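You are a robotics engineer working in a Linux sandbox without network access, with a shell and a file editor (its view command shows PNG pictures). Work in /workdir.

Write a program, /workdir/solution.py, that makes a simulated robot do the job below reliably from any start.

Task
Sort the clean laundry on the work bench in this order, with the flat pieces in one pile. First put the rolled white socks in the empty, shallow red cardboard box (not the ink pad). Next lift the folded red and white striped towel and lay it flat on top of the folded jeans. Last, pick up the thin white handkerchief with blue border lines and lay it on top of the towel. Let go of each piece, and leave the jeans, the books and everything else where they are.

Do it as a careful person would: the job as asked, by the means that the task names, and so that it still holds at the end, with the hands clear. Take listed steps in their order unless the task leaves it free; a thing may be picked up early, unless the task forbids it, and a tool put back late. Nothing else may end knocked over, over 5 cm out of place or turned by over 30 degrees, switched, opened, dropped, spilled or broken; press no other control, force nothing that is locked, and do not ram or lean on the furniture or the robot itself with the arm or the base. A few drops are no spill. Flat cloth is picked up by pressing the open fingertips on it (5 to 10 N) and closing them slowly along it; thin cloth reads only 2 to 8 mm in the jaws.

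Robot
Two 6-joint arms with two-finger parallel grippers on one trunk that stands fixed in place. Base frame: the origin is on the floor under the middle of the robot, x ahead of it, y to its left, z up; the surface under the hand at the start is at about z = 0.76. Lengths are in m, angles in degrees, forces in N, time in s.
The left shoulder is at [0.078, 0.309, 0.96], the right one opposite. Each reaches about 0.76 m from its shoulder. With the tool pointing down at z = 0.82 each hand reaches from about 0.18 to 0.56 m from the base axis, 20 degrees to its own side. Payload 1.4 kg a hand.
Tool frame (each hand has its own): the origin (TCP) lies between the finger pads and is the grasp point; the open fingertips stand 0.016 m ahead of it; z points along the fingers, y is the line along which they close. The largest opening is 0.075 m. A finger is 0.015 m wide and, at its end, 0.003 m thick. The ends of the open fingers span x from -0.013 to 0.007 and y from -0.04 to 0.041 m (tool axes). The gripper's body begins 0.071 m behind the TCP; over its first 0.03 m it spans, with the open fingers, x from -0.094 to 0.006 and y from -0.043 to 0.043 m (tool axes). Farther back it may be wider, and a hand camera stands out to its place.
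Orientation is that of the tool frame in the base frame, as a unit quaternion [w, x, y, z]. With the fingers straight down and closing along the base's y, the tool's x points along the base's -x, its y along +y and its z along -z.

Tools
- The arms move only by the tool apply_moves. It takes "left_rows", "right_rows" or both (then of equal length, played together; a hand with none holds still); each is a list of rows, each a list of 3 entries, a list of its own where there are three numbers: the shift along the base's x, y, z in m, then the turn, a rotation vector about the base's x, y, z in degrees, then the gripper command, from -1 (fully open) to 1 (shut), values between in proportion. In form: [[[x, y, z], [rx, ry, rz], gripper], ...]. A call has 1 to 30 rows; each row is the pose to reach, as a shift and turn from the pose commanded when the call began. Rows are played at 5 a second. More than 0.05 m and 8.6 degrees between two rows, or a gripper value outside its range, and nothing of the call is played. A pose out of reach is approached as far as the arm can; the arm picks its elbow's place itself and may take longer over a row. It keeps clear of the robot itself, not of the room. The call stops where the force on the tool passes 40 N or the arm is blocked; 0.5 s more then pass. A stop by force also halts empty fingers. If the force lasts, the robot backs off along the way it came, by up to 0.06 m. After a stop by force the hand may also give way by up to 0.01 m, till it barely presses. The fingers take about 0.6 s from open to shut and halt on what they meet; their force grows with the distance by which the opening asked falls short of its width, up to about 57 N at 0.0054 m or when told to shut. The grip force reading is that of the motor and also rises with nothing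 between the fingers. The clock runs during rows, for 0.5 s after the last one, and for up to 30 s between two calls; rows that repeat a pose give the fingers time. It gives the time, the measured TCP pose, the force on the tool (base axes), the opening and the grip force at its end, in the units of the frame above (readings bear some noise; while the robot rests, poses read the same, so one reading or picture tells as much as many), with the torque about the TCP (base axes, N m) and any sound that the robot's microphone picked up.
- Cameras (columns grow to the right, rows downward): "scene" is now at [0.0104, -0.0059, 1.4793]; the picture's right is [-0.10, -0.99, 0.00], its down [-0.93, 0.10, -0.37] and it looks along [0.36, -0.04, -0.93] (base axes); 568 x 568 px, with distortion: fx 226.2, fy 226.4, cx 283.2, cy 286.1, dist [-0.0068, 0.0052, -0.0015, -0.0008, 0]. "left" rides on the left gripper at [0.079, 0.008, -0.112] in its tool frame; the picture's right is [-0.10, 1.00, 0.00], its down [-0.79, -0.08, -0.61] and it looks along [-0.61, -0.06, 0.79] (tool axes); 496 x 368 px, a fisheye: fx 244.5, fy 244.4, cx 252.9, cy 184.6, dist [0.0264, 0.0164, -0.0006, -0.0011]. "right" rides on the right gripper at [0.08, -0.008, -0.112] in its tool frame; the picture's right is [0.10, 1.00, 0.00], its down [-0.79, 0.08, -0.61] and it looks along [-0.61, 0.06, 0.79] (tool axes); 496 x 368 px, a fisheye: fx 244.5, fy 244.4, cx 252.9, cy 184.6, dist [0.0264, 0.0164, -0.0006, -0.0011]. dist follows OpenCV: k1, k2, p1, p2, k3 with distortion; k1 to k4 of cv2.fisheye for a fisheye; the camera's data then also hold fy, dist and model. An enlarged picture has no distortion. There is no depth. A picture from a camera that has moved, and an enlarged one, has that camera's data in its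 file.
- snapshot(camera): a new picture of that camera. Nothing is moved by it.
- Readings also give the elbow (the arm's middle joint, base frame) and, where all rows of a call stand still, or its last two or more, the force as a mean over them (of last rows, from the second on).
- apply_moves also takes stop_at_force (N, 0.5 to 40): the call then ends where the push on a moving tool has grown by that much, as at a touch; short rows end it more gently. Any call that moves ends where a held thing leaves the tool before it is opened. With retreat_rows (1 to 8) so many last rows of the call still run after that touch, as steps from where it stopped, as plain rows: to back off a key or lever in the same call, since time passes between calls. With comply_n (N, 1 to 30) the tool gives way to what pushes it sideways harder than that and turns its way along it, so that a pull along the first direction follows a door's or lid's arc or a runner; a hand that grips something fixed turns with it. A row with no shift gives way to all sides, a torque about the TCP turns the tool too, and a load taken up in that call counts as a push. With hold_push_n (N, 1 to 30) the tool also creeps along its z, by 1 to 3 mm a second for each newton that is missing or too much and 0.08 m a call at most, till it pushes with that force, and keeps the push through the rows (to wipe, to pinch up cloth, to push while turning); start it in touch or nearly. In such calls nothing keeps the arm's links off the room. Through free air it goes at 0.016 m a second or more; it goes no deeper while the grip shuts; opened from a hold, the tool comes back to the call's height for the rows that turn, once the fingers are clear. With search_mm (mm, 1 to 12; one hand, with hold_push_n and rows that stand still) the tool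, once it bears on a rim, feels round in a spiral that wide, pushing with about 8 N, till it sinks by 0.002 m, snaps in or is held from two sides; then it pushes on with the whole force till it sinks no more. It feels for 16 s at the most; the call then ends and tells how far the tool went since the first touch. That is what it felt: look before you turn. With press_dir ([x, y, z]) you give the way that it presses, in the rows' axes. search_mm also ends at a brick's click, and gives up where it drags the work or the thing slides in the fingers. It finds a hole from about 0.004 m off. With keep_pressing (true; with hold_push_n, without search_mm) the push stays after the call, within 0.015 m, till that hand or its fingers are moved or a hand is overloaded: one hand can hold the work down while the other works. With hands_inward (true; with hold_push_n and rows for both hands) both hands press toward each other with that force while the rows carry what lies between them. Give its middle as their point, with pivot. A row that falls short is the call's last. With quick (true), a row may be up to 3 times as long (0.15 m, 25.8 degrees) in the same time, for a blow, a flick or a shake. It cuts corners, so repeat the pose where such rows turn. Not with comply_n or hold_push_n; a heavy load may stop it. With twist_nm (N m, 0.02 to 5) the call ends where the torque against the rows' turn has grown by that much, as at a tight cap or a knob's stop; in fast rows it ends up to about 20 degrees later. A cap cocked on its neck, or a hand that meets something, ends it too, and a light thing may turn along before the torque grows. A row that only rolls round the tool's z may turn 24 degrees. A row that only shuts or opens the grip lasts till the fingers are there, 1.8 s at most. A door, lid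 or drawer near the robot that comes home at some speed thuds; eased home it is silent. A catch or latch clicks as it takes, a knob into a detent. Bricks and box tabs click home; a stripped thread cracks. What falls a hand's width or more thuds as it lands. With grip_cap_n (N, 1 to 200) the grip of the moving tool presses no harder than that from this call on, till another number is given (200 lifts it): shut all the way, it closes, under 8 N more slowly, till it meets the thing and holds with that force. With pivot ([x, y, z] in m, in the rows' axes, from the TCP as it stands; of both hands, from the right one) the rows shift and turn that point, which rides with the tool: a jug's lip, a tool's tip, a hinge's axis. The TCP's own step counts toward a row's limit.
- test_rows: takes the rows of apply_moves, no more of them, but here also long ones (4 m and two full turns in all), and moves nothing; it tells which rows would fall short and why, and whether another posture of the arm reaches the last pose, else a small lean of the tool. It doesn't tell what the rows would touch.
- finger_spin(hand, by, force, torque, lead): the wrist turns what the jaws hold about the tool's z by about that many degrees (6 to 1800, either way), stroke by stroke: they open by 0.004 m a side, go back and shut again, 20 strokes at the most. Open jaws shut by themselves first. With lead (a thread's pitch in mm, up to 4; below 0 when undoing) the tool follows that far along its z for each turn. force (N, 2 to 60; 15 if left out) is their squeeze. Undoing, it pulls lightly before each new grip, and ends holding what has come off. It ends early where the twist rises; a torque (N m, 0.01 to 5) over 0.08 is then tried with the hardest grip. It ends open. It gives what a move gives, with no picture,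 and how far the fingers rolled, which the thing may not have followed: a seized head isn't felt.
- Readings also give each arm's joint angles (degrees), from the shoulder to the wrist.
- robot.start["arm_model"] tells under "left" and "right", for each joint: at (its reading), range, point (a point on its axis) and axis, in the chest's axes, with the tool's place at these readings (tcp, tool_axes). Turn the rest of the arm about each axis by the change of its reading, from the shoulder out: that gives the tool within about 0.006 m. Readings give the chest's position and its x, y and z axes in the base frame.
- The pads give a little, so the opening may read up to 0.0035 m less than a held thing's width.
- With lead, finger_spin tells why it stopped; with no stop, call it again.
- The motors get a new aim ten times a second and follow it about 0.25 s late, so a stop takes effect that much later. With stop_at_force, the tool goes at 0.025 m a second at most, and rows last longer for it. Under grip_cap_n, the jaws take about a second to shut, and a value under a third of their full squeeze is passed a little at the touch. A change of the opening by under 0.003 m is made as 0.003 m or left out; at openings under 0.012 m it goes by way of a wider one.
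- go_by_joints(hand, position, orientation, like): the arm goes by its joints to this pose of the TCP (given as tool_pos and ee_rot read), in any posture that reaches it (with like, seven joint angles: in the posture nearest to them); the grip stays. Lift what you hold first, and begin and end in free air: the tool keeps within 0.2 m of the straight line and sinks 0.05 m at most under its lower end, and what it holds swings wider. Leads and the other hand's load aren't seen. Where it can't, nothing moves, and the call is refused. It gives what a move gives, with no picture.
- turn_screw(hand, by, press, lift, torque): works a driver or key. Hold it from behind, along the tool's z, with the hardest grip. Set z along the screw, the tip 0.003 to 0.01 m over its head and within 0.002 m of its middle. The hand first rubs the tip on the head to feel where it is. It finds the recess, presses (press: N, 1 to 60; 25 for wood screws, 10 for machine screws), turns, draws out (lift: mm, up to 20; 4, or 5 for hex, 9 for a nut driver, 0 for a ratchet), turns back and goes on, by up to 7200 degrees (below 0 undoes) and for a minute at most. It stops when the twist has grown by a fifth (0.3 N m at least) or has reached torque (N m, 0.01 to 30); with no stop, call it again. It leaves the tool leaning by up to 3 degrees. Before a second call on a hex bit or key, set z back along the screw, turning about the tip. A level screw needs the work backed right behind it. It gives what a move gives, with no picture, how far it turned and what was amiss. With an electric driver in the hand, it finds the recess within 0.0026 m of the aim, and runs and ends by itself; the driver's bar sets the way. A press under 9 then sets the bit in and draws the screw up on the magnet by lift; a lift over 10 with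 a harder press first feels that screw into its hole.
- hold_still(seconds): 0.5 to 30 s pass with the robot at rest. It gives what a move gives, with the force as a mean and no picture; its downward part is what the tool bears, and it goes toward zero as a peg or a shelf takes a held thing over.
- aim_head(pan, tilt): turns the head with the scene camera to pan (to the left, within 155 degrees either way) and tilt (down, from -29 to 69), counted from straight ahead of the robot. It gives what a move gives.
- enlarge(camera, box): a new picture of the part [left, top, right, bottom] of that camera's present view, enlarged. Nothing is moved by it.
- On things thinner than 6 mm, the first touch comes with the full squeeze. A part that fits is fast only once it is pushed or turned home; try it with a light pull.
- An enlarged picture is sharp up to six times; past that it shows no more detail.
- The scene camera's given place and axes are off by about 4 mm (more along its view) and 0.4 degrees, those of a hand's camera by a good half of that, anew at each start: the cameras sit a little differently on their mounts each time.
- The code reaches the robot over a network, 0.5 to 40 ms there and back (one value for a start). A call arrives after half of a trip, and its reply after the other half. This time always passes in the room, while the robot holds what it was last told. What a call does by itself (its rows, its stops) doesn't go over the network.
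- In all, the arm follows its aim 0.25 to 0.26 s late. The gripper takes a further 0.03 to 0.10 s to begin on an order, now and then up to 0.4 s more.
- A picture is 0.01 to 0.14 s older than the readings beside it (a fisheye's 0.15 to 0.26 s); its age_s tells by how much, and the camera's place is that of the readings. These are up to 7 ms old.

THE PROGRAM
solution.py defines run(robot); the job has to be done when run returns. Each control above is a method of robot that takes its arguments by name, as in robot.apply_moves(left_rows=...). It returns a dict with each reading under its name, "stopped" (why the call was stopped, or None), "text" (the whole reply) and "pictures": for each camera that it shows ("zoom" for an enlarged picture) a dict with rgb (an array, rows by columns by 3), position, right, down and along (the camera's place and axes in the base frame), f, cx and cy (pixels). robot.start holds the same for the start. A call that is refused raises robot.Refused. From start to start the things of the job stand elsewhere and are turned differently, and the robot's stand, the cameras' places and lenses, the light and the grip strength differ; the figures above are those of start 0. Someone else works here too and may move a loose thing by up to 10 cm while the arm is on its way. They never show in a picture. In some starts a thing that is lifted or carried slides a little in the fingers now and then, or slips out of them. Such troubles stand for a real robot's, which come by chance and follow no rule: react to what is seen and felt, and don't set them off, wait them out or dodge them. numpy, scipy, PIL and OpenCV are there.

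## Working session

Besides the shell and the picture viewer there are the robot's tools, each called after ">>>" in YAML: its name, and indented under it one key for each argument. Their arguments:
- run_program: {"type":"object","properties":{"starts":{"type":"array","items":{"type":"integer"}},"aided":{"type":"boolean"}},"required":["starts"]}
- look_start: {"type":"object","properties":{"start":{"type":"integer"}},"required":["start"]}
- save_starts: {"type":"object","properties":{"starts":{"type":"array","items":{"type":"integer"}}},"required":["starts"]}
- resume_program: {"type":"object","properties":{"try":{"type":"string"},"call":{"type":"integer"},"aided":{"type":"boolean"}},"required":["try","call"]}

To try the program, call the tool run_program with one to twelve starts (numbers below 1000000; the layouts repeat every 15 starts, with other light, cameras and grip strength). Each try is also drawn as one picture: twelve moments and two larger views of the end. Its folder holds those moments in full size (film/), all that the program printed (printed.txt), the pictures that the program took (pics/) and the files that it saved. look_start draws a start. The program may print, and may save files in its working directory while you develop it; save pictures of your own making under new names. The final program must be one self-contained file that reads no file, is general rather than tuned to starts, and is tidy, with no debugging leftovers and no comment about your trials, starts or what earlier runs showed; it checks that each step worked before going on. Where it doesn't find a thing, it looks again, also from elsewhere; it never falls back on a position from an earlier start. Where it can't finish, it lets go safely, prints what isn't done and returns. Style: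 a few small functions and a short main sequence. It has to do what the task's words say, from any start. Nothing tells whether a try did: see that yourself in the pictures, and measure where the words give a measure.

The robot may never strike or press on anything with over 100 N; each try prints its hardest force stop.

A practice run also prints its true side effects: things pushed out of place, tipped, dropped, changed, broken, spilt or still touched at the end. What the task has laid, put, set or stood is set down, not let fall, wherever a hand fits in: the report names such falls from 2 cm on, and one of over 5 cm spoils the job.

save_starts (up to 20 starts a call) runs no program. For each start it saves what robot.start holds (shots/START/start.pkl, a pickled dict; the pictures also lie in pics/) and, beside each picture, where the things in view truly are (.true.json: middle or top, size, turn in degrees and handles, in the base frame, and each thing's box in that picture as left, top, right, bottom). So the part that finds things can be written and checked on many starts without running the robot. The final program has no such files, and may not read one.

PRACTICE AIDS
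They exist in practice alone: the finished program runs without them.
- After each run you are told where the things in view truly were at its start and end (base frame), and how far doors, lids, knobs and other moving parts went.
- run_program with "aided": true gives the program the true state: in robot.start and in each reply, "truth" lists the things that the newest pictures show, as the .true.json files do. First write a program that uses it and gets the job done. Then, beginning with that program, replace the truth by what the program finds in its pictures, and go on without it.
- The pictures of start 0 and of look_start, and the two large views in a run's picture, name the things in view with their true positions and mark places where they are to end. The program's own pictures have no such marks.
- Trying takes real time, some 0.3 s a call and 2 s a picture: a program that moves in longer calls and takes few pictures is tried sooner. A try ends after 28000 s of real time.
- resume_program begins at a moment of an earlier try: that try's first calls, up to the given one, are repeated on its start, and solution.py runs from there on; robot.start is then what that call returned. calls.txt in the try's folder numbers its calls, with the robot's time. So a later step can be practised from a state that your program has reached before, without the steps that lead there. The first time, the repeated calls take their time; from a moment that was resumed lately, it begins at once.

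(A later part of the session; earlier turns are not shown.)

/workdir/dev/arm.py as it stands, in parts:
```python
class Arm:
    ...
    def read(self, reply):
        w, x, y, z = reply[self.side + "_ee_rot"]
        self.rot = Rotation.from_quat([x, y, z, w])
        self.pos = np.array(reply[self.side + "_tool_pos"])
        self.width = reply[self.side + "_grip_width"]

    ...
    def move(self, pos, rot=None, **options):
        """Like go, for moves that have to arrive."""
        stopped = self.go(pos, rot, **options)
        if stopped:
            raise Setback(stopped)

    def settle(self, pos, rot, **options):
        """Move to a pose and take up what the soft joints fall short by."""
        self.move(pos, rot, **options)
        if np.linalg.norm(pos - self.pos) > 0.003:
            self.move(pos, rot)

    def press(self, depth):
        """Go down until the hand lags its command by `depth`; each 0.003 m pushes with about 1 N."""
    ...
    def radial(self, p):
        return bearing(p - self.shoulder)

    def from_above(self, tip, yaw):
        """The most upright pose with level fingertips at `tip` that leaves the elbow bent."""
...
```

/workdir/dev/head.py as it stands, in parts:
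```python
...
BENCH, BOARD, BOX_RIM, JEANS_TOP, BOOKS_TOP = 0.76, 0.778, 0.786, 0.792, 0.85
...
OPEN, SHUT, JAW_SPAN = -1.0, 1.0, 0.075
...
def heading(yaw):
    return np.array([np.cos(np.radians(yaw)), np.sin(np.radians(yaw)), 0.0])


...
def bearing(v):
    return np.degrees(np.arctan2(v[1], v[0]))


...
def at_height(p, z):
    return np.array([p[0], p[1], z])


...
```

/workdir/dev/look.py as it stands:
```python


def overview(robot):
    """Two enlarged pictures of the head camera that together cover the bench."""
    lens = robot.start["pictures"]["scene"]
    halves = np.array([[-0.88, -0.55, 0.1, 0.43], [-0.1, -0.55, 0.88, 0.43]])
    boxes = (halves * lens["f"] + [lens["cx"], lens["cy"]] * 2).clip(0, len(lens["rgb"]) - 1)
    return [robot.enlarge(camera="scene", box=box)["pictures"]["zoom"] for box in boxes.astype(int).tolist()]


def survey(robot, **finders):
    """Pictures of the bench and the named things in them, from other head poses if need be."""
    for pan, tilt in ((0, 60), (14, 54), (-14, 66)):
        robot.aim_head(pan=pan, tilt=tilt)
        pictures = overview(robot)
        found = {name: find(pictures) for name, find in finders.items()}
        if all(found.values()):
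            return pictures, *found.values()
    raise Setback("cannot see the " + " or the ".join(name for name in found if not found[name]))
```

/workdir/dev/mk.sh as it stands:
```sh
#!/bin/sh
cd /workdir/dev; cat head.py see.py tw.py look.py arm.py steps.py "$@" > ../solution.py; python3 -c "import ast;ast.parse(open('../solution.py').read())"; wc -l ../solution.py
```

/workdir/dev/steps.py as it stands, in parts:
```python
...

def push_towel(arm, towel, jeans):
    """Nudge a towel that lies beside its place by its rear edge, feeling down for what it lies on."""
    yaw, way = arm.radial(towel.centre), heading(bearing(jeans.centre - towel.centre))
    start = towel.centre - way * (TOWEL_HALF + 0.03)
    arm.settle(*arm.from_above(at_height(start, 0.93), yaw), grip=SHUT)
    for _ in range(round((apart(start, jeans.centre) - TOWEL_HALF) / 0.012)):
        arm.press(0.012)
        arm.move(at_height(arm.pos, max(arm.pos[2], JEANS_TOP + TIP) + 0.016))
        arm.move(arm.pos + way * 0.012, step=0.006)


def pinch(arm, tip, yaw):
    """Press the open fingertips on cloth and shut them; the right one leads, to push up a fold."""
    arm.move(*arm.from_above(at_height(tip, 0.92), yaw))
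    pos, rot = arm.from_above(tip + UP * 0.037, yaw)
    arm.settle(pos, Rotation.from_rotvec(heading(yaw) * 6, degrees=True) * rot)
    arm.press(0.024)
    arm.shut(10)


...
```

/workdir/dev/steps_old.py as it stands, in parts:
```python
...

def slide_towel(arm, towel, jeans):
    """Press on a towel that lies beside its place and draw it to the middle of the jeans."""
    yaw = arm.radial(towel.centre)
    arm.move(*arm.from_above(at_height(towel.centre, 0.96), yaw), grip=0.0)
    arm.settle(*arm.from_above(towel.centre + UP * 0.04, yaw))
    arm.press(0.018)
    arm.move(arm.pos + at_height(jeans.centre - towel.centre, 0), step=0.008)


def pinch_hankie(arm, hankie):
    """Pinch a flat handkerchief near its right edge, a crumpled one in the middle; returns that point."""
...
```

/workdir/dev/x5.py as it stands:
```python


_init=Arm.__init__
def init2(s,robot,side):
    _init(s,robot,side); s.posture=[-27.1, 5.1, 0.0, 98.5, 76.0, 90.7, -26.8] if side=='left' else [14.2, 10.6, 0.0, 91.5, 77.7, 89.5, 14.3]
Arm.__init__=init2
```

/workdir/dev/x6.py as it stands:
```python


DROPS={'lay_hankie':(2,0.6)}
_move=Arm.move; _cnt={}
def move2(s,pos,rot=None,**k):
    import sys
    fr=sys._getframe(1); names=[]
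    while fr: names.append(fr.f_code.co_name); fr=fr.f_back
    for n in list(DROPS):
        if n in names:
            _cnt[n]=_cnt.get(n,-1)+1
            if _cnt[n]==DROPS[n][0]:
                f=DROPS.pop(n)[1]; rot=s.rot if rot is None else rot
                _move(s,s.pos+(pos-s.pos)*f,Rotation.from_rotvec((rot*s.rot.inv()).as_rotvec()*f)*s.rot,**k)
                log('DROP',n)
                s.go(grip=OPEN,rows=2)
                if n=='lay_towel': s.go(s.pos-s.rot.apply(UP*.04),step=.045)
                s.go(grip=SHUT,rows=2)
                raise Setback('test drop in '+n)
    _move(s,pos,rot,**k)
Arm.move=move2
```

```bash
cd /workdir/runs; cut -c1-150 026_start87/log.txt | head -90
```

```text
t=75.8 l n=2 d=[-0.01   0.017  0.054] g=-1.0 -> [ 0.301 -0.1    0.985] F[1.7, -2.3, -1.9] w=0.0749 q[56, 5, 0, 140, -36, 69, -96]
t=76.9 l n=25 d=[-0.081  0.6    0.035] g=-1.0 -> [ 0.295 -0.044  0.99 ] F[2.2, -2.6, -0.1] w=0.0749 q[45, -6, 0, 145, -21, 50, -117] 
    ! left hand out of reach, approached as far as the arm can: row 3 (row 3: joint 6 at its end (1 is at the shoulder); short by 0.015 m and 4.0 degr
   pic 01_zoom_socks
      TRUE 01_zoom_socks rolled socks [0.283, 0.218, 0.794] -172.0 180 
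      TRUE 01_zoom_socks red box [0.291, 0.215, 0.764] -77.0  
      TRUE 01_zoom_socks folded tea towel [0.4, -0.177, 0.833] -98.0 25 
      TRUE 01_zoom_socks folded jeans [0.416, -0.024, 0.776] -89.0 0 
      TRUE 01_zoom_socks handkerchief [0.568, 0.292, 0.779]   1.0
   pic 02_zoom_socks
    find_socks (array([0.287, 0.221, 0.79 ]), 8, 0.105, 0.06)
    find_box (array([0.287, 0.217, 0.786]), 12, 0.173, 0.112)
   pic 03_zoom_towel
   pic 04_zoom_towel
    find_towel (array([ 0.383, -0.172,  0.858]), 173, 0.183, 0.147)
    find_jeans (array([ 0.408, -0.022,  0.792]), 178, 0.339, 0.255)
t=83.8 r n=9 d=[ 0.144  0.217 -0.074] g=1.0 -> [ 0.361 -0.284  0.946] F[1.4, -0.9, 1.7] w=0.0 q[3, 7, 0, 103, 60, 86, -17]
t=84.6 r n=1 d=[ 0.001  0.003 -0.001] g=1.0 -> [ 0.363 -0.281  0.946] F[-3.7, -0.7, -1.2] w=0.0 q[4, 7, 0, 103, 59, 86, -17]
t=85.7 r n=3 d=[ 0.     0.    -0.012] g=1.0 -> [ 0.366 -0.281  0.938] F[0.9, -1.2, 2.2] w=0.0 q[4, 7, 0, 104, 57, 86, -17]
t=86.7 r n=2 d=[ 0.     0.    -0.008] g=1.0 -> [ 0.366 -0.281  0.93 ] F[0.2, -1.2, 1.2] w=0.0 q[4, 8, 0, 106, 55, 86, -17]
t=87.6 r n=2 d=[ 0.     0.    -0.008] g=1.0 -> [ 0.366 -0.281  0.921] F[0.9, -1.0, 1.8] w=0.0 q[4, 8, 0, 107, 53, 86, -17]
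t=88.5 r n=2 d=[ 0.     0.    -0.009] g=1.0 -> [ 0.366 -0.281  0.912] F[0.6, -0.8, 2.3] w=0.0 q[4, 9, 0, 109, 51, 86, -17]
t=89.5 r n=2 d=[ 0.     0.    -0.008] g=1.0 -> [ 0.367 -0.281  0.904] F[0.9, -0.8, 2.1] w=0.0 q[4, 9, 0, 110, 49, 86, -17]
t=90.4 r n=2 d=[ 0.     0.    -0.008] g=1.0 -> [ 0.366 -0.281  0.895] F[0.0, -1.2, 1.2] w=0.0 q[4, 10, 0, 112, 47, 86, -17]
t=91.4 r n=2 d=[ 0.     0.    -0.009] g=1.0 -> [ 0.367 -0.281  0.887] F[-0.1, -0.8, 0.8] w=0.0 q[4, 10, 0, 113, 45, 86, -17]
t=92.3 r n=2 d=[ 0.     0.    -0.008] g=1.0 -> [ 0.367 -0.281  0.879] F[0.4, -1.3, 1.5] w=0.0 q[4, 11, 0, 114, 43, 86, -17]
t=93.3 r n=2 d=[ 0.     0.    -0.008] g=1.0 -> [ 0.366 -0.281  0.87 ] F[-0.9, -0.7, 1.9] w=0.0 q[4, 12, 0, 115, 42, 86, -17]
t=94.2 r n=2 d=[ 0.     0.    -0.009] g=1.0 -> [ 0.367 -0.281  0.866] F[0.7, -1.5, 5.5] w=0.0 q[4, 12, 0, 116, 41, 86, -17]
t=94.9 r n=1 d=[ 0.     0.    -0.004] g=1.0 -> [ 0.367 -0.281  0.866] F[2.1, -0.6, 8.7] w=0.0 q[4, 12, 0, 116, 41, 86, -17]
t=95.7 r n=1 d=[0.    0.    0.016] g=1.0 -> [ 0.363 -0.281  0.867] F[-1.1, -1.5, -2.0] w=0.0 q[4, 12, 0, 116, 42, 86, -17]
t=96.8 r n=3 d=[0.002 0.012 0.   ] g=1.0 -> [ 0.366 -0.269  0.87 ] F[-2.9, -1.6, -0.7] w=0.0 q[6, 12, 0, 115, 42, 87, -15]
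t=98.0 r n=3 d=[ 0.     0.    -0.012] g=1.0 -> [ 0.369 -0.268  0.866] F[0.0, -0.8, 5.3] w=0.0 q[6, 13, 0, 115, 40, 87, -15]
t=98.7 r n=1 d=[ 0.     0.    -0.004] g=1.0 -> [ 0.37  -0.268  0.866] F[0.0, -0.6, 6.7] w=0.0 q[6, 13, 0, 115, 40, 87, -15]
t=99.5 r n=1 d=[0.    0.    0.016] g=1.0 -> [ 0.364 -0.269  0.867] F[-3.3, -0.3, -2.6] w=0.0 q[6, 13, 0, 115, 42, 87, -15]
t=100.6 r n=3 d=[0.002 0.012 0.   ] g=1.0 -> [ 0.368 -0.257  0.87 ] F[-4.1, -0.8, 0.3] w=0.0 q[8, 13, 0, 114, 42, 87, -13]
t=101.7 r n=3 d=[ 0.     0.    -0.012] g=1.0 -> [ 0.371 -0.256  0.867] F[0.1, -0.9, 4.0] w=0.0 q[8, 13, 0, 114, 41, 87, -13]
t=102.5 r n=1 d=[ 0.     0.    -0.004] g=1.0 -> [ 0.371 -0.256  0.866] F[0.1, -0.9, 7.7] w=0.0 q[8, 13, 0, 114, 41, 87, -13]
t=103.2 r n=1 d=[0.    0.    0.016] g=1.0 -> [ 0.365 -0.257  0.867] F[-1.9, -0.8, -1.0] w=0.0 q[8, 13, 0, 114, 42, 87, -13]
t=104.2 r n=2 d=[0.002 0.012 0.   ] g=1.0 -> [ 0.369 -0.246  0.871] F[-3.4, -1.6, 0.0] w=0.0 q[10, 14, 0, 113, 42, 87, -11]
t=105.3 r n=3 d=[ 0.     0.    -0.012] g=1.0 -> [ 0.373 -0.246  0.866] F[0.0, -0.5, 5.3] w=0.0 q[10, 14, 0, 113, 41, 87, -11]
t=106.0 r n=1 d=[ 0.     0.    -0.005] g=1.0 -> [ 0.373 -0.246  0.866] F[2.1, -1.3, 7.6] w=0.0 q[10, 14, 0, 113, 41, 88, -11]
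t=106.8 r n=1 d=[0.    0.    0.016] g=1.0 -> [ 0.369 -0.247  0.868] F[-2.3, -0.6, -3.4] w=0.0 q[10, 14, 0, 113, 42, 88, -11]
t=107.7 r n=2 d=[0.002 0.012 0.   ] g=1.0 -> [ 0.372 -0.235  0.871] F[-3.8, -1.1, -0.9] w=0.0 q[12, 14, 0, 112, 42, 88, -9]
t=108.9 r n=3 d=[ 0.     0.    -0.012] g=1.0 -> [ 0.375 -0.234  0.866] F[1.3, -0.4, 5.1] w=0.0 q[12, 15, 0, 112, 41, 88, -9]
t=109.6 r n=1 d=[ 0.     0.    -0.005] g=1.0 -> [ 0.376 -0.234  0.866] F[3.8, 0.0, 8.6] w=0.0 q[12, 15, 0, 112, 41, 88, -9]
t=110.4 r n=1 d=[0.    0.    0.016] g=1.0 -> [ 0.371 -0.235  0.867] F[-1.0, -0.9, -1.6] w=0.0 q[12, 15, 0, 112, 42, 88, -9]
t=111.3 r n=2 d=[0.002 0.012 0.   ] g=1.0 -> [ 0.372 -0.223  0.87 ] F[-3.6, -1.9, -0.6] w=0.0 q[14, 15, 0, 111, 43, 88, -8]
t=112.4 r n=3 d=[ 0.     0.    -0.012] g=1.0 -> [ 0.377 -0.222  0.862] F[0.5, -0.9, 2.6] w=0.0 q[14, 16, 0, 112, 40, 88, -7]
t=113.4 r n=2 d=[ 0.     0.    -0.008] g=1.0 -> [ 0.377 -0.222  0.854] F[-0.2, -1.2, 2.0] w=0.0 q[14, 17, 0, 112, 39, 88, -7]
t=114.3 r n=2 d=[ 0.     0.    -0.008] g=1.0 -> [ 0.377 -0.221  0.846] F[0.6, -0.8, 1.4] w=0.0 q[14, 18, 0, 113, 37, 88, -7]
t=115.3 r n=2 d=[ 0.     0.    -0.008] g=1.0 -> [ 0.377 -0.222  0.838] F[0.3, 0.6, 0.8] w=0.0 q[14, 19, 0, 114, 35, 88, -7]
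t=116.2 r n=2 d=[ 0.     0.    -0.008] g=1.0 -> [ 0.379 -0.219  0.832] F[-0.1, 0.2, 3.6] w=0.0 q[14, 20, 0, 115, 33, 88, -7]
t=117.0 r n=1 d=[ 0.     0.    -0.005] g=1.0 -> [ 0.38  -0.218  0.828] F[0.1, 0.8, 2.0] w=0.0 q[14, 20, 0, 115, 32, 87, -7]
t=117.7 r n=1 d=[ 0.     0.    -0.005] g=1.0 -> [ 0.381 -0.216  0.823] F[-0.8, 1.0, 3.3] w=0.0 q[14, 21, 0, 116, 31, 87, -7]
t=118.4 r n=1 d=[ 0.     0.    -0.005] g=1.0 -> [ 0.382 -0.215  0.82 ] F[0.4, 0.2, 4.3] w=0.0 q[14, 21, 0, 116, 30, 87, -7]
t=119.2 r n=1 d=[0.    0.    0.016] g=1.0 -> [ 0.375 -0.217  0.823] F[1.9, 0.5, -2.1] w=0.0 q[14, 21, 0, 115, 32, 87, -7]
t=120.1 r n=2 d=[0.002 0.012 0.   ] g=1.0 -> [ 0.377 -0.209  0.827] F[-3.5, -2.1, -0.3] w=0.0 q[16, 21, 0, 114, 33, 88, -6]
t=121.3 r n=3 d=[ 0.     0.    -0.012] g=1.0 -> [ 0.379 -0.209  0.819] F[-1.3, -0.3, 1.8] w=0.0 q[16, 22, 0, 114, 31, 88, -6]
t=122.2 r n=2 d=[ 0.     0.    -0.008] g=1.0 -> [ 0.379 -0.209  0.811] F[1.0, -0.7, 1.6] w=0.0 q[16, 23, 0, 115, 30, 88, -6]
t=123.2 r n=2 d=[ 0.     0.    -0.008] g=1.0 -> [ 0.381 -0.207  0.805] F[0.5, 0.0, 2.4] w=0.0 q[16, 24, 0, 116, 28, 88, -6]
t=124.1 r n=2 d=[ 0.     0.    -0.006] g=1.0 -> [ 0.382 -0.206  0.801] F[-0.5, 0.5, 4.4] w=0.0 q[16, 25, 0, 116, 27, 88, -5]
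t=124.8 r n=1 d=[ 0.     0.    -0.004] g=1.0 -> [ 0.382 -0.206  0.799] F[-0.7, 1.0, 5.6] w=0.0 q[16, 25, 0, 116, 27, 88, -5]
t=125.6 r n=1 d=[0.    0.    0.025] g=1.0 -> [ 0.371 -0.21   0.807] F[0.4, 0.4, -3.9] w=0.0 q[16, 24, 0, 116, 31, 88, -5]
t=126.5 r n=2 d=[0.002 0.012 0.   ] g=1.0 -> [ 0.377 -0.199  0.812] F[0.5, -0.8, -1.6] w=0.0 q[17, 24, 0, 114, 31, 88, -4]
t=127.7 r n=3 d=[ 0.     0.    -0.012] g=1.0 -> [ 0.382 -0.197  0.805] F[0.1, -0.4, 2.0] w=0.0 q[17, 25, 0, 114, 29, 88, -4]
t=128.6 r n=2 d=[ 0.     0.    -0.007] g=1.0 -> [ 0.381 -0.197  0.803] F[-1.3, -1.5, 4.7] w=0.0 q[17, 25, 0, 114, 29, 88, -4]
t=129.3 r n=1 d=[0.    0.    0.021] g=1.0 -> [ 0.373 -0.2    0.809] F[2.7, 0.5, -3.9] w=0.0 q[17, 24, 0, 114, 32, 88, -4]
t=130.3 r n=2 d=[0.002 0.012 0.   ] g=1.0 -> [ 0.379 -0.186  0.814] F[-2.2, -2.2, -1.1] w=0.0 q[19, 24, 0, 112, 32, 89, -2]
t=131.4 r n=3 d=[ 0.     0.    -0.012] g=1.0 -> [ 0.382 -0.185  0.81 ] F[-1.6, -0.6, 3.3] w=0.0 q[19, 25, 0, 112, 31, 89, -2]
t=132.2 r n=1 d=[ 0.     0.    -0.004] g=1.0 -> [ 0.382 -0.184  0.809] F[-0.8, -0.9, 4.6] w=0.0 q[19, 25, 0, 112, 30, 89, -2]
t=132.9 r n=1 d=[0.    0.    0.016] g=1.0 -> [ 0.378 -0.187  0.811] F[3.3, 1.5, -2.8] w=0.0 q[19, 25, 0, 112, 32, 89, -2]
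t=133.9 r n=2 d=[0.002 0.012 0.   ] g=1.0 -> [ 0.383 -0.175  0.816] F[-3.3, -1.9, -0.2] w=0.0 q[21, 25, 0, 110, 32, 89, -1]
t=135.0 r n=3 d=[ 0.     0.    -0.012] g=1.0 -> [ 0.384 -0.174  0.814] F[0.0, -2.6, 5.6] w=0.0 q[21, 26, 0, 111, 32, 89, -1]
t=135.7 r n=1 d=[0.    0.    0.016] g=1.0 -> [ 0.38  -0.175  0.815] F[-0.6, -0.9, -1.1] w=0.0 q[21, 26, 0, 110, 33, 89, -1]
t=136.7 r n=2 d=[0.002 0.012 0.   ] g=1.0 -> [ 0.385 -0.162  0.822] F[-1.3, -2.9, 0.8] w=0.0 q[22, 26, 0, 108, 34, 89, 0]
t=137.8 r n=3 d=[ 0.     0.    -0.012] g=1.0 -> [ 0.386 -0.162  0.819] F[-0.9, -1.5, 5.0] w=0.0 q[22, 26, 0, 108, 33, 89, 0]
t=138.6 r n=1 d=[ 0.     0.    -0.004] g=1.0 -> [ 0.386 -0.161  0.818] F[-0.3, -1.4, 7.6] w=0.0 q[22, 26, 0, 108, 33, 89, 0]
t=139.3 r n=1 d=[0.    0.    0.016] g=1.0 -> [ 0.386 -0.162  0.82 ] F[-0.3, -1.6, -2.3] w=0.0 q[22, 26, 0, 108, 34, 89, 0]
t=140.2 r n=2 d=[0.002 0.012 0.   ] g=1.0 -> [ 0.386 -0.157  0.823] F[-3.6, -3.3, 1.4] w=0.0 q[24, 27, 0, 107, 36, 91, 1]
t=141.4 r n=3 d=[ 0.     0.    -0.012] g=1.0 -> [ 0.386 -0.159  0.819] F[-1.2, -1.6, 5.5] w=0.0 q[24, 27, 0, 107, 35, 91, 1]
t=142.1 r n=1 d=[ 0.     0.    -0.004] g=1.0 -> [ 0.386 -0.158  0.818] F[-0.7, -2.2, 8.5] w=0.0 q[24, 28, 0, 107, 35, 91, 1]
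t=142.9 r n=1 d=[0.    0.    0.016] g=1.0 -> [ 0.386 -0.159  0.82 ] F[-0.7, -1.7, 0.1] w=0.0 q[24, 27, 0, 106, 36, 91, 1]
t=143.8 r n=2 d=[0.002 0.012 0.   ] g=1.0 -> [ 0.387 -0.147  0.823] F[-4.3, -3.7, 2.8] w=0.0 q[25, 28, 0, 104, 37, 91, 3]
t=145.0 r n=3 d=[ 0.     0.    -0.012] g=1.0 -> [ 0.388 -0.146  0.821] F[-1.0, -1.9, 8.0] w=0.0 q[25, 28, 0, 104, 36, 91, 3]
t=145.7 r n=1 d=[0.    0.    0.016] g=1.0 -> [ 0.388 -0.146  0.824] F[-0.8, -1.2, -0.6] w=0.0 q[25, 28, 0, 104, 37, 91, 3]
t=146.7 r n=2 d=[0.002 0.012 0.   ] g=1.0 -> [ 0.392 -0.13   0.826] F[0.3, -1.3, -0.7] w=0.0 q[27, 29, 0, 102, 37, 91, 4]
t=147.8 r n=3 d=[ 0.     0.    -0.012] g=1.0 -> [ 0.393 -0.129  0.823] F[-1.0, 0.0, 4.7] w=0.0 q[27, 30, 0, 102, 36, 91, 4]
t=148.5 r n=1 d=[ 0.     0.    -0.003] g=1.0 -> [ 0.393 -0.129  0.822] F[-0.3, -0.3, 6.0] w=0.0 q[27, 30, 0, 102, 36, 91, 4]
t=149.3 r n=1 d=[0.    0.    0.016] g=1.0 -> [ 0.393 -0.129  0.824] F[0.6, -1.4, -0.7] w=0.0 q[27, 30, 0, 102, 37, 91, 4]
t=150.2 r n=2 d=[0.002 0.012 0.   ] g=1.0 -> [ 0.394 -0.117  0.828] F[-1.2, -2.1, 0.3] w=0.0 q[28, 30, 0, 99, 38, 91, 6]
```

```bash
cd /workdir/dev; python3 - <<'E'
s=open('steps.py').read()
a=s.index('def push_towel'); b=s.index('def pinch')
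open('push_old.txt','w').write(s[a:b])
s=s[:a]+'''def slide_towel(arm, towel, jeans):
    """Press on the part of a misplaced towel that the jeans bear, and draw it to their middle."""
    shift = at_height(jeans.centre - towel.centre, 0)
    tip = towel.centre + heading(bearing(shift)) * 0.045
    arm.settle(*arm.from_above(at_height(tip, 0.93), arm.radial(tip)), grip=SHUT)
    arm.press(0.024)
    arm.move(arm.pos + shift, step=0.005)


'''+s[b:]
s=s.replace('push_towel','slide_towel')
open('steps.py','w').write(s)
open('x7.py','w').write("\nATTEMPTS=3\n")
E
sh mk.sh x5.py x6.py x7.py spy.py
```

```text
598 ../solution.py
```

>>> resume_program:
  try: "025_start87"
  call: 62
  aided: true

```text
start 87: the program ran to its end; ended at 157 s after 55 calls; force stops 0; side effects: none; picture: runs/027_start87/film.png
truly, at the start (base frame, m): rolled socks middle [0.333, 0.416, 0.79], turned 129.0 degrees; red box top [0.29, 0.216, 0.764], turned -77.0 degrees; folded tea towel middle [0.38, -0.333, 0.858], turned -89.0 degrees; folded jeans middle [0.416, -0.024, 0.776], turned -89.0 degrees; handkerchief middle [0.568, 0.292, 0.779], its own corners [[0.441, 0.415, 0.779], [0.447, 0.167, 0.78], [0.695, 0.175, 0.779], [0.69, 0.416, 0.781]], 100% lying open; red card box middle [0.29, 0.216, 0.773], turned -77.0 degrees; book middle [0.39, -0.324, 0.835], turned -89.0 degrees; book middle [0.39, -0.324, 0.805], turned -89.0 degrees; book middle [0.39, -0.324, 0.775], turned -89.0 degrees; left bench drawer middle [0.371, 0.301, 0.645], slid to 0.0 (shut 0.0, open 0.32); table ironing board middle [0.566, 0.393, 0.769], turned -89.0 degrees; right bench drawer middle [0.379, -0.309, 0.645], slid to 0.0 (shut 0.0, open 0.32); sponge middle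 [0.666, 0.019, 0.776]; iron heat dial middle [0.639, 0.53, 0.909], turned to 0.0 degrees (shut 0.0, open 270.0)
truly, at the end (base frame, m): rolled socks middle [0.283, 0.218, 0.794], turned -172.0 degrees; folded tea towel middle [0.403, -0.172, 0.832], turned -95.0 degrees; folded jeans middle [0.416, -0.024, 0.776], turned -89.0 degrees; handkerchief middle [0.568, 0.292, 0.779], its own corners [[0.441, 0.415, 0.779], [0.447, 0.167, 0.78], [0.695, 0.175, 0.779], [0.69, 0.416, 0.781]], 100% lying open; recipe card middle [0.247, -0.546, 0.761], turned -89.0 degrees; recipe card middle [0.352, -0.545, 0.761], turned -89.0 degrees; book middle [0.39, -0.324, 0.835], turned -89.0 degrees; book middle [0.39, -0.324, 0.805], turned -89.0 degrees; book middle [0.39, -0.324, 0.775], turned -89.0 degrees; cassette middle [0.486, -0.473, 0.764], turned -99.0 degrees; cassette middle [0.483, -0.603, 0.764], turned -81.0 degrees; red card box middle [0.291, 0.215, 0.773], turned -77.0 degrees; iron heat dial middle [0.639, 0.53, 0.909], turned to 0.0 degrees (shut 0.0, open 270.0); table ironing board middle [0.566, 0.393, 0.769], turned -89.0 degrees; iron middle [0.639, 0.533, 0.921], turned -98.0 degrees; cassette middle [0.573, -0.597, 0.764], turned -94.0 degrees
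truly, parts that move: left bench drawer slides from 0 (shut) to 320 (open) mm: 0 at the start, 0 to 0 on the way, 0 at the end; right bench drawer slides from 0 (shut) to 320 (open) mm: 0 at the start, 0 to 0 on the way, 0 at the end; iron heat dial turns from 0 (shut) to 270 (open) degrees: 0 at the start, 0 to 0 on the way, 0 at the end; disc player play key slides from 0 (shut) to 2 (open) mm: -0 at the start, -0 to -0 on the way, -0 at the end; disc player open catch slides from 0 (shut) to 6 (open) mm: -0 at the start, -0 to -0 on the way, -0 at the end; disc player skip key slides from 0 (shut) to 2 (open) mm: -0 at the start, -0 to -0 on the way, -0 at the end
Not done: towel onto the jeans, handkerchief onto the towel
```

```bash
cd /workdir/runs; cut -c1-150 027_start87/log.txt | grep -v 'pic ' | tail -n +10 | head -70
```

```text
    find_towel (array([ 0.384, -0.172,  0.858]), 173, 0.18, 0.148)
    find_jeans (array([ 0.408, -0.022,  0.792]), 178, 0.339, 0.255)
t=84.3 r n=12 d=[ 0.17   0.37  -0.074] g=1.0 -> [ 0.39  -0.133  0.947] F[-5.1, -3.7, -2.2] w=0.0 q[26, 22, 0, 84, 63, 89, 0]
t=85.0 r n=1 d=[-0.002  0.004 -0.002] g=1.0 -> [ 0.389 -0.13   0.946] F[-4.0, -2.5, -1.2] w=0.0 q[27, 22, 0, 84, 63, 89, 0]
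t=86.6 r n=5 d=[ 0.     0.    -0.024] g=1.0 -> [ 0.391 -0.128  0.926] F[2.7, 1.7, 2.2] w=0.0 q[27, 23, 0, 88, 58, 89, 0]
t=87.9 r n=4 d=[ 0.     0.    -0.021] g=1.0 -> [ 0.39  -0.128  0.905] F[-0.6, -0.2, 2.0] w=0.0 q[27, 23, 0, 92, 53, 89, 0]
t=89.3 r n=4 d=[ 0.     0.    -0.021] g=1.0 -> [ 0.391 -0.127  0.884] F[0.6, -0.1, 0.9] w=0.0 q[27, 25, 0, 95, 49, 89, 0]
t=90.6 r n=4 d=[ 0.     0.    -0.021] g=1.0 -> [ 0.391 -0.127  0.864] F[0.2, 0.0, 2.0] w=0.0 q[27, 26, 0, 98, 45, 89, 0]
t=92.0 r n=4 d=[ 0.    0.   -0.02] g=1.0 -> [ 0.391 -0.127  0.843] F[0.2, 0.2, 1.7] w=0.0 q[27, 28, 0, 100, 41, 89, 0]
t=93.3 r n=4 d=[ 0.     0.    -0.021] g=1.0 -> [ 0.392 -0.126  0.835] F[0.2, -0.9, 7.5] w=0.0 q[27, 28, 0, 101, 39, 89, 0]
t=94.2 r n=2 d=[ 0.     0.    -0.008] g=1.0 -> [ 0.393 -0.126  0.833] F[-1.2, -0.5, 10.9] w=0.0 q[27, 28, 0, 101, 38, 89, 0]
t=100.8 r n=30 d=[0.024 0.15  0.   ] g=1.0 -> [0.415 0.023 0.813] F[-1.1, -0.6, 0.6] w=0.0 q[41, 54, 0, 62, 53, 91, 13]
t=102.3 r n=5 d=[-0.015 -0.013  0.167] g=1.0 -> [0.399 0.009 0.982] F[0.8, 0.0, 1.5] w=0.0 q[41, 50, 0, 30, 88, 91, 13]
t=105.5 r n=13 d=[-0.179 -0.509  0.038] g=-1.0 -> [ 0.218 -0.498  1.014] F[-2.3, 4.0, -4.0] w=0.0749 q[-50, -3, 0, 99, 73, 88, -14]
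      TRUE 05_zoom_towel folded tea towel [0.401, -0.175, 0.833] -97.0 24 
    find_towel (array([ 0.384, -0.169,  0.858]), 174, 0.182, 0.148)
    find_jeans (array([ 0.408, -0.022,  0.792]), 178, 0.339, 0.255)
t=109.8 r n=12 d=[ 0.17   0.372 -0.068] g=1.0 -> [ 0.389 -0.129  0.948] F[-6.7, -3.4, -1.7] w=0.0 q[27, 21, 0, 85, 62, 89, 0]
t=110.5 r n=1 d=[-0.     0.002 -0.002] g=1.0 -> [ 0.389 -0.125  0.945] F[-4.5, -3.4, -1.9] w=0.0 q[27, 22, 0, 84, 62, 89, 0]
t=112.1 r n=5 d=[ 0.     0.    -0.024] g=1.0 -> [ 0.391 -0.125  0.926] F[-0.8, -0.9, 1.1] w=0.0 q[27, 23, 0, 88, 58, 89, 0]
t=113.4 r n=4 d=[ 0.     0.    -0.019] g=1.0 -> [ 0.39  -0.124  0.906] F[0.3, 0.4, 1.9] w=0.0 q[28, 23, 0, 91, 54, 89, 0]
t=114.8 r n=4 d=[ 0.     0.    -0.019] g=1.0 -> [ 0.391 -0.124  0.888] F[-1.2, -0.2, 1.5] w=0.0 q[28, 24, 0, 94, 50, 89, 0]
t=116.1 r n=4 d=[ 0.     0.    -0.019] g=1.0 -> [ 0.391 -0.125  0.868] F[1.4, -0.3, 2.7] w=0.0 q[27, 26, 0, 97, 46, 89, 0]
t=117.5 r n=4 d=[ 0.     0.    -0.019] g=1.0 -> [ 0.391 -0.124  0.849] F[-0.3, -0.7, 1.5] w=0.0 q[28, 27, 0, 99, 42, 90, 0]
t=118.8 r n=4 d=[ 0.     0.    -0.019] g=1.0 -> [ 0.392 -0.124  0.836] F[-1.6, -0.1, 5.2] w=0.0 q[27, 29, 0, 100, 39, 89, 0]
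t=119.9 r n=3 d=[ 0.     0.    -0.014] g=1.0 -> [ 0.392 -0.123  0.833] F[-0.1, -0.2, 9.5] w=0.0 q[28, 29, 0, 101, 38, 89, 0]
t=126.5 r n=30 d=[0.024 0.147 0.   ] g=1.0 -> [0.414 0.022 0.815] F[-8.6, -8.4, 0.7] w=0.0 q[41, 54, 0, 62, 53, 91, 12]
t=128.0 r n=5 d=[-0.015 -0.013  0.165] g=1.0 -> [0.398 0.008 0.981] F[-6.9, -6.8, -3.3] w=0.0 q[41, 50, 0, 30, 88, 91, 12]
t=131.0 r n=12 d=[-0.178 -0.508  0.039] g=-1.0 -> [ 0.219 -0.497  1.015] F[-2.3, 4.6, -4.1] w=0.0749 q[-50, -4, 0, 100, 73, 87, -14]
      TRUE 07_zoom_towel folded tea towel [0.402, -0.173, 0.832] -96.0 27 
    find_towel (array([ 0.384, -0.167,  0.858]), 174, 0.182, 0.145)
    find_jeans (array([ 0.408, -0.022,  0.792]), 178, 0.339, 0.255)
t=135.3 r n=12 d=[ 0.169  0.373 -0.069] g=1.0 -> [ 0.389 -0.128  0.948] F[-7.9, -4.8, -2.8] w=0.0 q[27, 22, 0, 84, 63, 90, 0]
t=136.1 r n=1 d=[-0.001  0.004 -0.002] g=1.0 -> [ 0.388 -0.125  0.946] F[-1.9, -1.8, -0.8] w=0.0 q[28, 22, 0, 84, 63, 89, 0]
t=137.6 r n=5 d=[ 0.     0.    -0.024] g=1.0 -> [ 0.39  -0.123  0.926] F[2.9, 1.1, 1.6] w=0.0 q[28, 23, 0, 87, 58, 89, 0]
t=138.9 r n=4 d=[ 0.    0.   -0.02] g=1.0 -> [ 0.39  -0.123  0.906] F[2.0, 0.7, 2.8] w=0.0 q[28, 24, 0, 91, 54, 89, 0]
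t=140.3 r n=4 d=[ 0.    0.   -0.02] g=1.0 -> [ 0.391 -0.123  0.886] F[1.7, -0.2, 2.5] w=0.0 q[28, 25, 0, 94, 50, 89, 0]
t=141.6 r n=4 d=[ 0.    0.   -0.02] g=1.0 -> [ 0.391 -0.123  0.865] F[-0.3, 1.7, 2.0] w=0.0 q[28, 26, 0, 97, 46, 89, 0]
t=143.0 r n=4 d=[ 0.     0.    -0.021] g=1.0 -> [ 0.391 -0.123  0.844] F[0.0, -1.6, 1.7] w=0.0 q[28, 28, 0, 99, 41, 89, 0]
t=144.3 r n=4 d=[ 0.     0.    -0.021] g=1.0 -> [ 0.392 -0.122  0.835] F[0.1, 0.5, 7.3] w=0.0 q[28, 29, 0, 100, 39, 89, 0]
t=145.3 r n=2 d=[ 0.    0.   -0.01] g=1.0 -> [ 0.392 -0.122  0.832] F[-0.2, -0.8, 10.9] w=0.0 q[28, 29, 0, 101, 38, 89, 0]
t=151.8 r n=30 d=[0.024 0.145 0.   ] g=1.0 -> [0.414 0.022 0.812] F[-6.2, -6.0, -0.2] w=0.0 q[41, 54, 0, 63, 52, 91, 12]
t=153.4 r n=5 d=[-0.015 -0.013  0.168] g=1.0 -> [0.398 0.007 0.981] F[-6.8, -7.2, -4.0] w=0.0 q[41, 50, 0, 30, 88, 91, 12]
t=156.3 r n=12 d=[-0.178 -0.507  0.039] g=-1.0 -> [ 0.218 -0.499  1.015] F[-2.1, 4.8, -3.7] w=0.0749 q[-50, -4, 0, 99, 73, 87, -14]
    find_towel (array([ 0.384, -0.166,  0.858]), 175, 0.181, 0.146)
    find_jeans (array([ 0.408, -0.022,  0.792]), 178, 0.339, 0.255)
```

```bash
cd /workdir/runs; grep -n aim_head 026_start87/calls.txt | tail -8; grep TRUE 026_start87/log.txt | grep towel
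```

```text
67:67 79.8 s aim_head
70:70 81.1 s aim_head
153:153 158.9 s aim_head
232:232 232.7 s aim_head
307:307 303.1 s aim_head
380:380 374.8 s aim_head
457:457 448.0 s aim_head
532:532 521.5 s aim_head
      TRUE 01_zoom_socks folded tea towel [0.4, -0.177, 0.833] -98.0 25 
      TRUE 05_zoom_towel folded tea towel [0.411, -0.152, 0.8] -91.0 0 
      TRUE 07_zoom_towel folded tea towel [0.411, -0.154, 0.799] -90.0 3 
```

>>> resume_program:
  try: "026_start87"
  call: 153
  aided: true

```text
start 87: the program ran to its end; ended at 316 s after 96 calls; force stops 0; side effects: none; picture: runs/028_start87/film.png
truly, at the start (base frame, m): rolled socks middle [0.333, 0.416, 0.79], turned 129.0 degrees; red box top [0.29, 0.216, 0.764], turned -77.0 degrees; folded tea towel middle [0.38, -0.333, 0.858], turned -89.0 degrees; folded jeans middle [0.416, -0.024, 0.776], turned -89.0 degrees; handkerchief middle [0.568, 0.292, 0.779], its own corners [[0.441, 0.415, 0.779], [0.447, 0.167, 0.78], [0.695, 0.175, 0.779], [0.69, 0.416, 0.781]], 100% lying open; red card box middle [0.29, 0.216, 0.773], turned -77.0 degrees; book middle [0.39, -0.324, 0.835], turned -89.0 degrees; book middle [0.39, -0.324, 0.805], turned -89.0 degrees; book middle [0.39, -0.324, 0.775], turned -89.0 degrees; left bench drawer middle [0.371, 0.301, 0.645], slid to 0.0 (shut 0.0, open 0.32); table ironing board middle [0.566, 0.393, 0.769], turned -89.0 degrees; right bench drawer middle [0.379, -0.309, 0.645], slid to 0.0 (shut 0.0, open 0.32); sponge middle [0.666, 0.019, 0.776]; iron heat dial middle [0.639, 0.53, 0.909], turned to 0.0 degrees (shut 0.0, open 270.0)
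truly, at the end (base frame, m): rolled socks middle [0.283, 0.218, 0.794], turned -172.0 degrees; folded tea towel middle [0.411, -0.06, 0.8], turned -95.0 degrees; folded jeans middle [0.416, -0.024, 0.776], turned -89.0 degrees; handkerchief middle [0.422, -0.028, 0.813], its own corners [[0.446, 0.072, 0.792], [0.475, 0.031, 0.798], [0.514, -0.031, 0.809], [0.473, 0.001, 0.811]], 32% lying open; recipe card middle [0.247, -0.546, 0.761], turned -89.0 degrees; recipe card middle [0.352, -0.545, 0.761], turned -89.0 degrees; book middle [0.389, -0.327, 0.835], turned -89.0 degrees; book middle [0.39, -0.324, 0.805], turned -89.0 degrees; book middle [0.39, -0.324, 0.775], turned -89.0 degrees; cassette middle [0.486, -0.473, 0.764], turned -99.0 degrees; cassette middle [0.483, -0.603, 0.764], turned -81.0 degrees; red card box middle [0.291, 0.215, 0.773], turned -77.0 degrees; iron heat dial middle [0.639, 0.53, 0.909], turned to 0.0 degrees (shut 0.0, open 270.0); table ironing board middle [0.566, 0.393, 0.769], turned -89.0 degrees; iron middle [0.639, 0.533, 0.921], turned -98.0 degrees; cassette middle [0.573, -0.597, 0.764], turned -94.0 degrees
truly, parts that move: left bench drawer slides from 0 (shut) to 320 (open) mm: 0 at the start, 0 to 0 on the way, 0 at the end; right bench drawer slides from 0 (shut) to 320 (open) mm: 0 at the start, 0 to 0 on the way, 0 at the end; iron heat dial turns from 0 (shut) to 270 (open) degrees: 0 at the start, 0 to 0 on the way, 0 at the end; disc player play key slides from 0 (shut) to 2 (open) mm: -0 at the start, -0 to -0 on the way, -0 at the end; disc player skip key slides from 0 (shut) to 2 (open) mm: -0 at the start, -0 to -0 on the way, -0 at the end; disc player open catch slides from 0 (shut) to 6 (open) mm: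 -0 at the start, -0 to -0 on the way, -0 at the end
Attempt given up: test drop in lay_hankie
Not done: handkerchief onto the towel
```

```bash
cd /workdir/runs; cut -c1-150 028_start87/log.txt | grep -E 'TRUE|find_|DROP' | tail -n +8 | head -50
```

```text
    find_jeans (array([ 0.408, -0.022,  0.792]), 178, 0.339, 0.255)
      TRUE 05_zoom_towel folded tea towel [0.41, -0.072, 0.8] -95.0 0 
    find_towel (array([ 0.402, -0.069,  0.8  ]), 175, 0.16, 0.155)
    find_jeans (array([ 0.408, -0.022,  0.792]), 178, 0.34, 0.255)
      TRUE 07_zoom_towel folded tea towel [0.411, -0.06, 0.8] -95.0 0 
    find_towel (array([ 0.403, -0.056,  0.8  ]), 175, 0.161, 0.154)
    find_jeans (array([ 0.408, -0.022,  0.792]), 178, 0.34, 0.255)
    find_hankie (array([0.547, 0.284, 0.809]), 1, 0.247, 0.241)
    find_hankie (array([0.57 , 0.297, 0.778]), 1, 0.256, 0.251)
DROP lay_hankie
      TRUE 11_zoom_towel handkerchief [0.532, 0.039, 0.802]   0.37
    find_hankie (array([0.521, 0.028, 0.809]), 124, 0.16, 0.155)
      TRUE 13_zoom_towel handkerchief [0.439, -0.017, 0.811]   0.36
    find_hankie (array([ 0.453, -0.01 ,  0.809]), 117, 0.195, 0.131)
      TRUE 15_zoom_towel handkerchief [0.422, -0.028, 0.813]   0.32
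    find_hankie (array([ 0.427, -0.019,  0.809]), 124, 0.207, 0.122)
```

```bash
cd /workdir/dev; python3 - <<'E'
s=open('steps.py').read()
a=s.index('def slide_towel'); b=s.index('def pinch')
s=s[:a]+'''def slide_towel(arm, towel, jeans):
    """Sweep a misplaced towel's rear edge off the books, press on it and draw it to the middle of the jeans."""
    shift = at_height(jeans.centre - towel.centre, 0)
    for ahead, height in ((-0.11, 0.08), (-0.11, 0.003), (0.035, 0.003)):
        tip = at_height(towel.centre + heading(bearing(shift)) * ahead, BOOKS_TOP + height)
        arm.settle(*arm.from_above(tip, arm.radial(towel.centre)), grip=SHUT, step=0.01)
    arm.press(0.033)
    arm.move(arm.pos + shift, step=0.005)


'''+s[b:]
open('steps.py','w').write(s)
open('x7.py','w').write("\nATTEMPTS=4\nJob.hankie_onto_towel=lambda s,act:True\n")
E
sh mk.sh x5.py x7.py spy.py
```

```text
579 ../solution.py
```

>>> resume_program:
  try: "025_start87"
  call: 62
  aided: true

```text
start 87: the program ran to its end; ended at 111 s after 23 calls; force stops 0; side effects: none; picture: runs/029_start87/film.png
truly, at the start (base frame, m): rolled socks middle [0.333, 0.416, 0.79], turned 129.0 degrees; red box top [0.29, 0.216, 0.764], turned -77.0 degrees; folded tea towel middle [0.38, -0.333, 0.858], turned -89.0 degrees; folded jeans middle [0.416, -0.024, 0.776], turned -89.0 degrees; handkerchief middle [0.568, 0.292, 0.779], its own corners [[0.441, 0.415, 0.779], [0.447, 0.167, 0.78], [0.695, 0.175, 0.779], [0.69, 0.416, 0.781]], 100% lying open; red card box middle [0.29, 0.216, 0.773], turned -77.0 degrees; book middle [0.39, -0.324, 0.835], turned -89.0 degrees; book middle [0.39, -0.324, 0.805], turned -89.0 degrees; book middle [0.39, -0.324, 0.775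], turned -89.0 degrees; left bench drawer middle [0.371, 0.301, 0.645], slid to 0.0 (shut 0.0, open 0.32); table ironing board middle [0.566, 0.393, 0.769], turned -89.0 degrees; right bench drawer middle [0.379, -0.309, 0.645], slid to 0.0 (shut 0.0, open 0.32); sponge middle [0.666, 0.019, 0.776]; iron heat dial middle [0.639, 0.53, 0.909], turned to 0.0 degrees (shut 0.0, open 270.0)
truly, at the end (base frame, m): rolled socks middle [0.283, 0.218, 0.794], turned -172.0 degrees; folded tea towel middle [0.424, -0.032, 0.8], turned -101.0 degrees; folded jeans middle [0.416, -0.022, 0.776], turned -90.0 degrees; handkerchief middle [0.568, 0.292, 0.779], its own corners [[0.441, 0.415, 0.779], [0.447, 0.167, 0.78], [0.695, 0.175, 0.779], [0.69, 0.416, 0.781]], 100% lying open; recipe card middle [0.247, -0.546, 0.761], turned -89.0 degrees; recipe card middle [0.352, -0.545, 0.761], turned -89.0 degrees; book middle [0.39, -0.323, 0.835], turned -90.0 degrees; book middle [0.39, -0.324, 0.805], turned -89.0 degrees; book middle [0.39, -0.324, 0.775], turned -89.0 degrees; cassette middle [0.486, -0.473, 0.764], turned -99.0 degrees; red card box middle [0.291, 0.215, 0.773], turned -77.0 degrees; cassette middle [0.483, -0.603, 0.764], turned -81.0 degrees; iron heat dial middle [0.639, 0.53, 0.909], turned to 0.0 degrees (shut 0.0, open 270.0); table ironing board middle [0.566, 0.393, 0.769], turned -89.0 degrees; iron middle [0.639, 0.533, 0.921], turned -98.0 degrees
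truly, parts that move: left bench drawer slides from 0 (shut) to 320 (open) mm: 0 at the start, 0 to 0 on the way, 0 at the end; right bench drawer slides from 0 (shut) to 320 (open) mm: 0 at the start, 0 to 0 on the way, 0 at the end; iron heat dial turns from 0 (shut) to 270 (open) degrees: 0 at the start, 0 to 0 on the way, 0 at the end; disc player play key slides from 0 (shut) to 2 (open) mm: -0 at the start, -0 to -0 on the way, -0 at the end; disc player skip key slides from 0 (shut) to 2 (open) mm: -0 at the start, -0 to -0 on the way, -0 at the end; disc player open catch slides from 0 (shut) to 6 (open) mm: -0 at the start, -0 to -0 on the way, -0 at the end
The laundry is sorted.
```

```bash
cd /workdir/runs; cut -c1-150 029_start87/log.txt | grep -v 'pic ' | tail -n +10 | head -50
```

```text
    find_towel (array([ 0.384, -0.172,  0.858]), 173, 0.18, 0.148)
    find_jeans (array([ 0.408, -0.022,  0.792]), 178, 0.339, 0.255)
t=87.6 r n=28 d=[ 0.146  0.217 -0.074] g=1.0 -> [ 0.363 -0.284  0.945] F[-4.7, -0.5, -1.4] w=0.0 q[3, 8, 0, 102, 60, 87, -17]
t=89.8 r n=8 d=[ 0.001  0.002 -0.077] g=1.0 -> [ 0.368 -0.282  0.874] F[1.9, -1.7, 0.7] w=0.0 q[4, 11, 0, 115, 42, 86, -17]
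t=90.5 r n=1 d=[-0.004  0.    -0.005] g=1.0 -> [ 0.364 -0.282  0.868] F[2.4, -1.0, 1.9] w=0.0 q[4, 12, 0, 115, 42, 86, -17]
t=94.0 r n=15 d=[0.023 0.144 0.   ] g=1.0 -> [ 0.386 -0.139  0.867] F[-4.7, -2.5, 0.0] w=0.0 q[26, 24, 0, 99, 45, 90, 3]
t=95.8 r n=6 d=[ 0.     0.    -0.033] g=1.0 -> [ 0.387 -0.137  0.838] F[-2.3, -1.9, 1.2] w=0.0 q[26, 27, 0, 102, 39, 90, 3]
t=97.3 r n=5 d=[ 0.    0.   -0.03] g=1.0 -> [ 0.389 -0.137  0.821] F[0.2, -0.7, 9.7] w=0.0 q[26, 29, 0, 104, 35, 90, 3]
t=98.5 r n=3 d=[ 0.     0.    -0.017] g=1.0 -> [ 0.389 -0.136  0.819] F[-1.7, -2.0, 17.7] w=0.0 q[26, 29, 0, 105, 35, 90, 4]
t=105.0 r n=30 d=[0.024 0.15  0.   ] g=1.0 -> [ 0.403 -0.04   0.82 ] F[-3.7, -10.7, 10.8] w=0.0 q[39, 51, 0, 67, 60, 100, 16]
t=106.5 r n=5 d=[-0.016 -0.012  0.16 ] g=1.0 -> [ 0.394 -0.001  0.939] F[-3.0, -2.4, -3.4] w=0.0 q[41, 45, 0, 50, 76, 93, 18]
t=109.5 r n=12 d=[-0.174 -0.499  0.081] g=-1.0 -> [ 0.218 -0.496  1.026] F[-2.9, 5.0, -3.8] w=0.0749 q[-51, -5, 0, 98, 74, 86, -15]
      TRUE 05_zoom_towel folded tea towel [0.424, -0.032, 0.8] -101.0 0 
      TRUE 05_zoom_towel folded jeans [0.416, -0.022, 0.776] -90.0 0 
    find_towel (array([ 0.416, -0.029,  0.8  ]), 169, 0.16, 0.152)
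    find_jeans (array([ 0.408, -0.02 ,  0.792]), 178, 0.339, 0.255)
```

```bash
cd /workdir/dev; sed -i 's/arm.press(0.033)/arm.press(0.028)/' steps.py; sh mk.sh x5.py x7.py spy.py
```

```text
579 ../solution.py
```

>>> resume_program:
  try: "025_start90"
  call: 67
  aided: true

```text
start 90: the program ran to its end; ended at 111 s after 25 calls; force stops 0; side effects: none; picture: runs/030_start90/film.png
truly, at the start (base frame, m): rolled socks middle [0.379, 0.4, 0.79], turned -140.0 degrees; red box top [0.373, 0.214, 0.764], turned -162.0 degrees; folded tea towel middle [0.416, -0.457, 0.858], turned -90.0 degrees; folded jeans middle [0.444, -0.179, 0.776], turned 95.0 degrees; handkerchief middle [0.607, 0.167, 0.779], its own corners [[0.481, 0.291, 0.779], [0.485, 0.042, 0.78], [0.733, 0.049, 0.779], [0.73, 0.29, 0.781]], 100% lying open; book middle [0.426, -0.448, 0.835], turned -90.0 degrees; book middle [0.426, -0.448, 0.805], turned -90.0 degrees; book middle [0.426, -0.448, 0.775], turned -90.0 degrees; red card box middle [0.373, 0.214, 0.773], turned -162.0 degrees; rubber stamp middle [0.675, -0.357, 0.799], turned -90.0 degrees; right bench drawer middle [0.415, -0.434, 0.645], slid to 0.0 (shut 0.0, open 0.32); iron middle [0.68, 0.408, 0.921], turned -98.0 degrees; iron heat dial middle [0.68, 0.404, 0.909], turned to 0.0 degrees (shut 0.0, open 270.0); sponge middle [0.704, -0.107, 0.776]; table ironing board middle [0.606, 0.268, 0.769], turned -90.0 degrees
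truly, at the end (base frame, m): rolled socks middle [0.36, 0.247, 0.795], turned 111.0 degrees; red box top [0.377, 0.237, 0.764], turned -165.0 degrees; folded tea towel middle [0.447, -0.156, 0.8], turned -94.0 degrees; folded jeans middle [0.445, -0.177, 0.776], turned 95.0 degrees; handkerchief middle [0.607, 0.167, 0.779], its own corners [[0.481, 0.291, 0.779], [0.485, 0.042, 0.78], [0.733, 0.049, 0.779], [0.73, 0.29, 0.781]], 100% lying open; book middle [0.426, -0.442, 0.835], turned -92.0 degrees; book middle [0.426, -0.448, 0.805], turned -90.0 degrees; recipe card middle [0.282, -0.669, 0.761], turned -90.0 degrees; book middle [0.426, -0.448, 0.775], turned -90.0 degrees; recipe card middle [0.387, -0.669, 0.761], turned -90.0 degrees; red card box middle [0.377, 0.237, 0.773], turned -165.0 degrees; cassette middle [0.522, -0.598, 0.764], turned -100.0 degrees; right bench drawer middle [0.415, -0.434, 0.645], slid to 0.0 (shut 0.0, open 0.32)
truly, parts that move: right bench drawer slides from 0 (shut) to 320 (open) mm: 0 at the start, 0 to 0 on the way, 0 at the end; iron heat dial turns from 0 (shut) to 270 (open) degrees: 0 at the start, 0 to 0 on the way, 0 at the end; left bench drawer slides from 0 (shut) to 320 (open) mm: 0 at the start, 0 to 0 on the way, 0 at the end; disc player play key slides from 0 (shut) to 2 (open) mm: -0 at the start, -0 to -0 on the way, -0 at the end; disc player skip key slides from 0 (shut) to 2 (open) mm: -0 at the start, -0 to -0 on the way, -0 at the end; disc player open catch slides from 0 (shut) to 6 (open) mm: -0 at the start, -0 to -0 on the way, -0 at the end
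The laundry is sorted.
```

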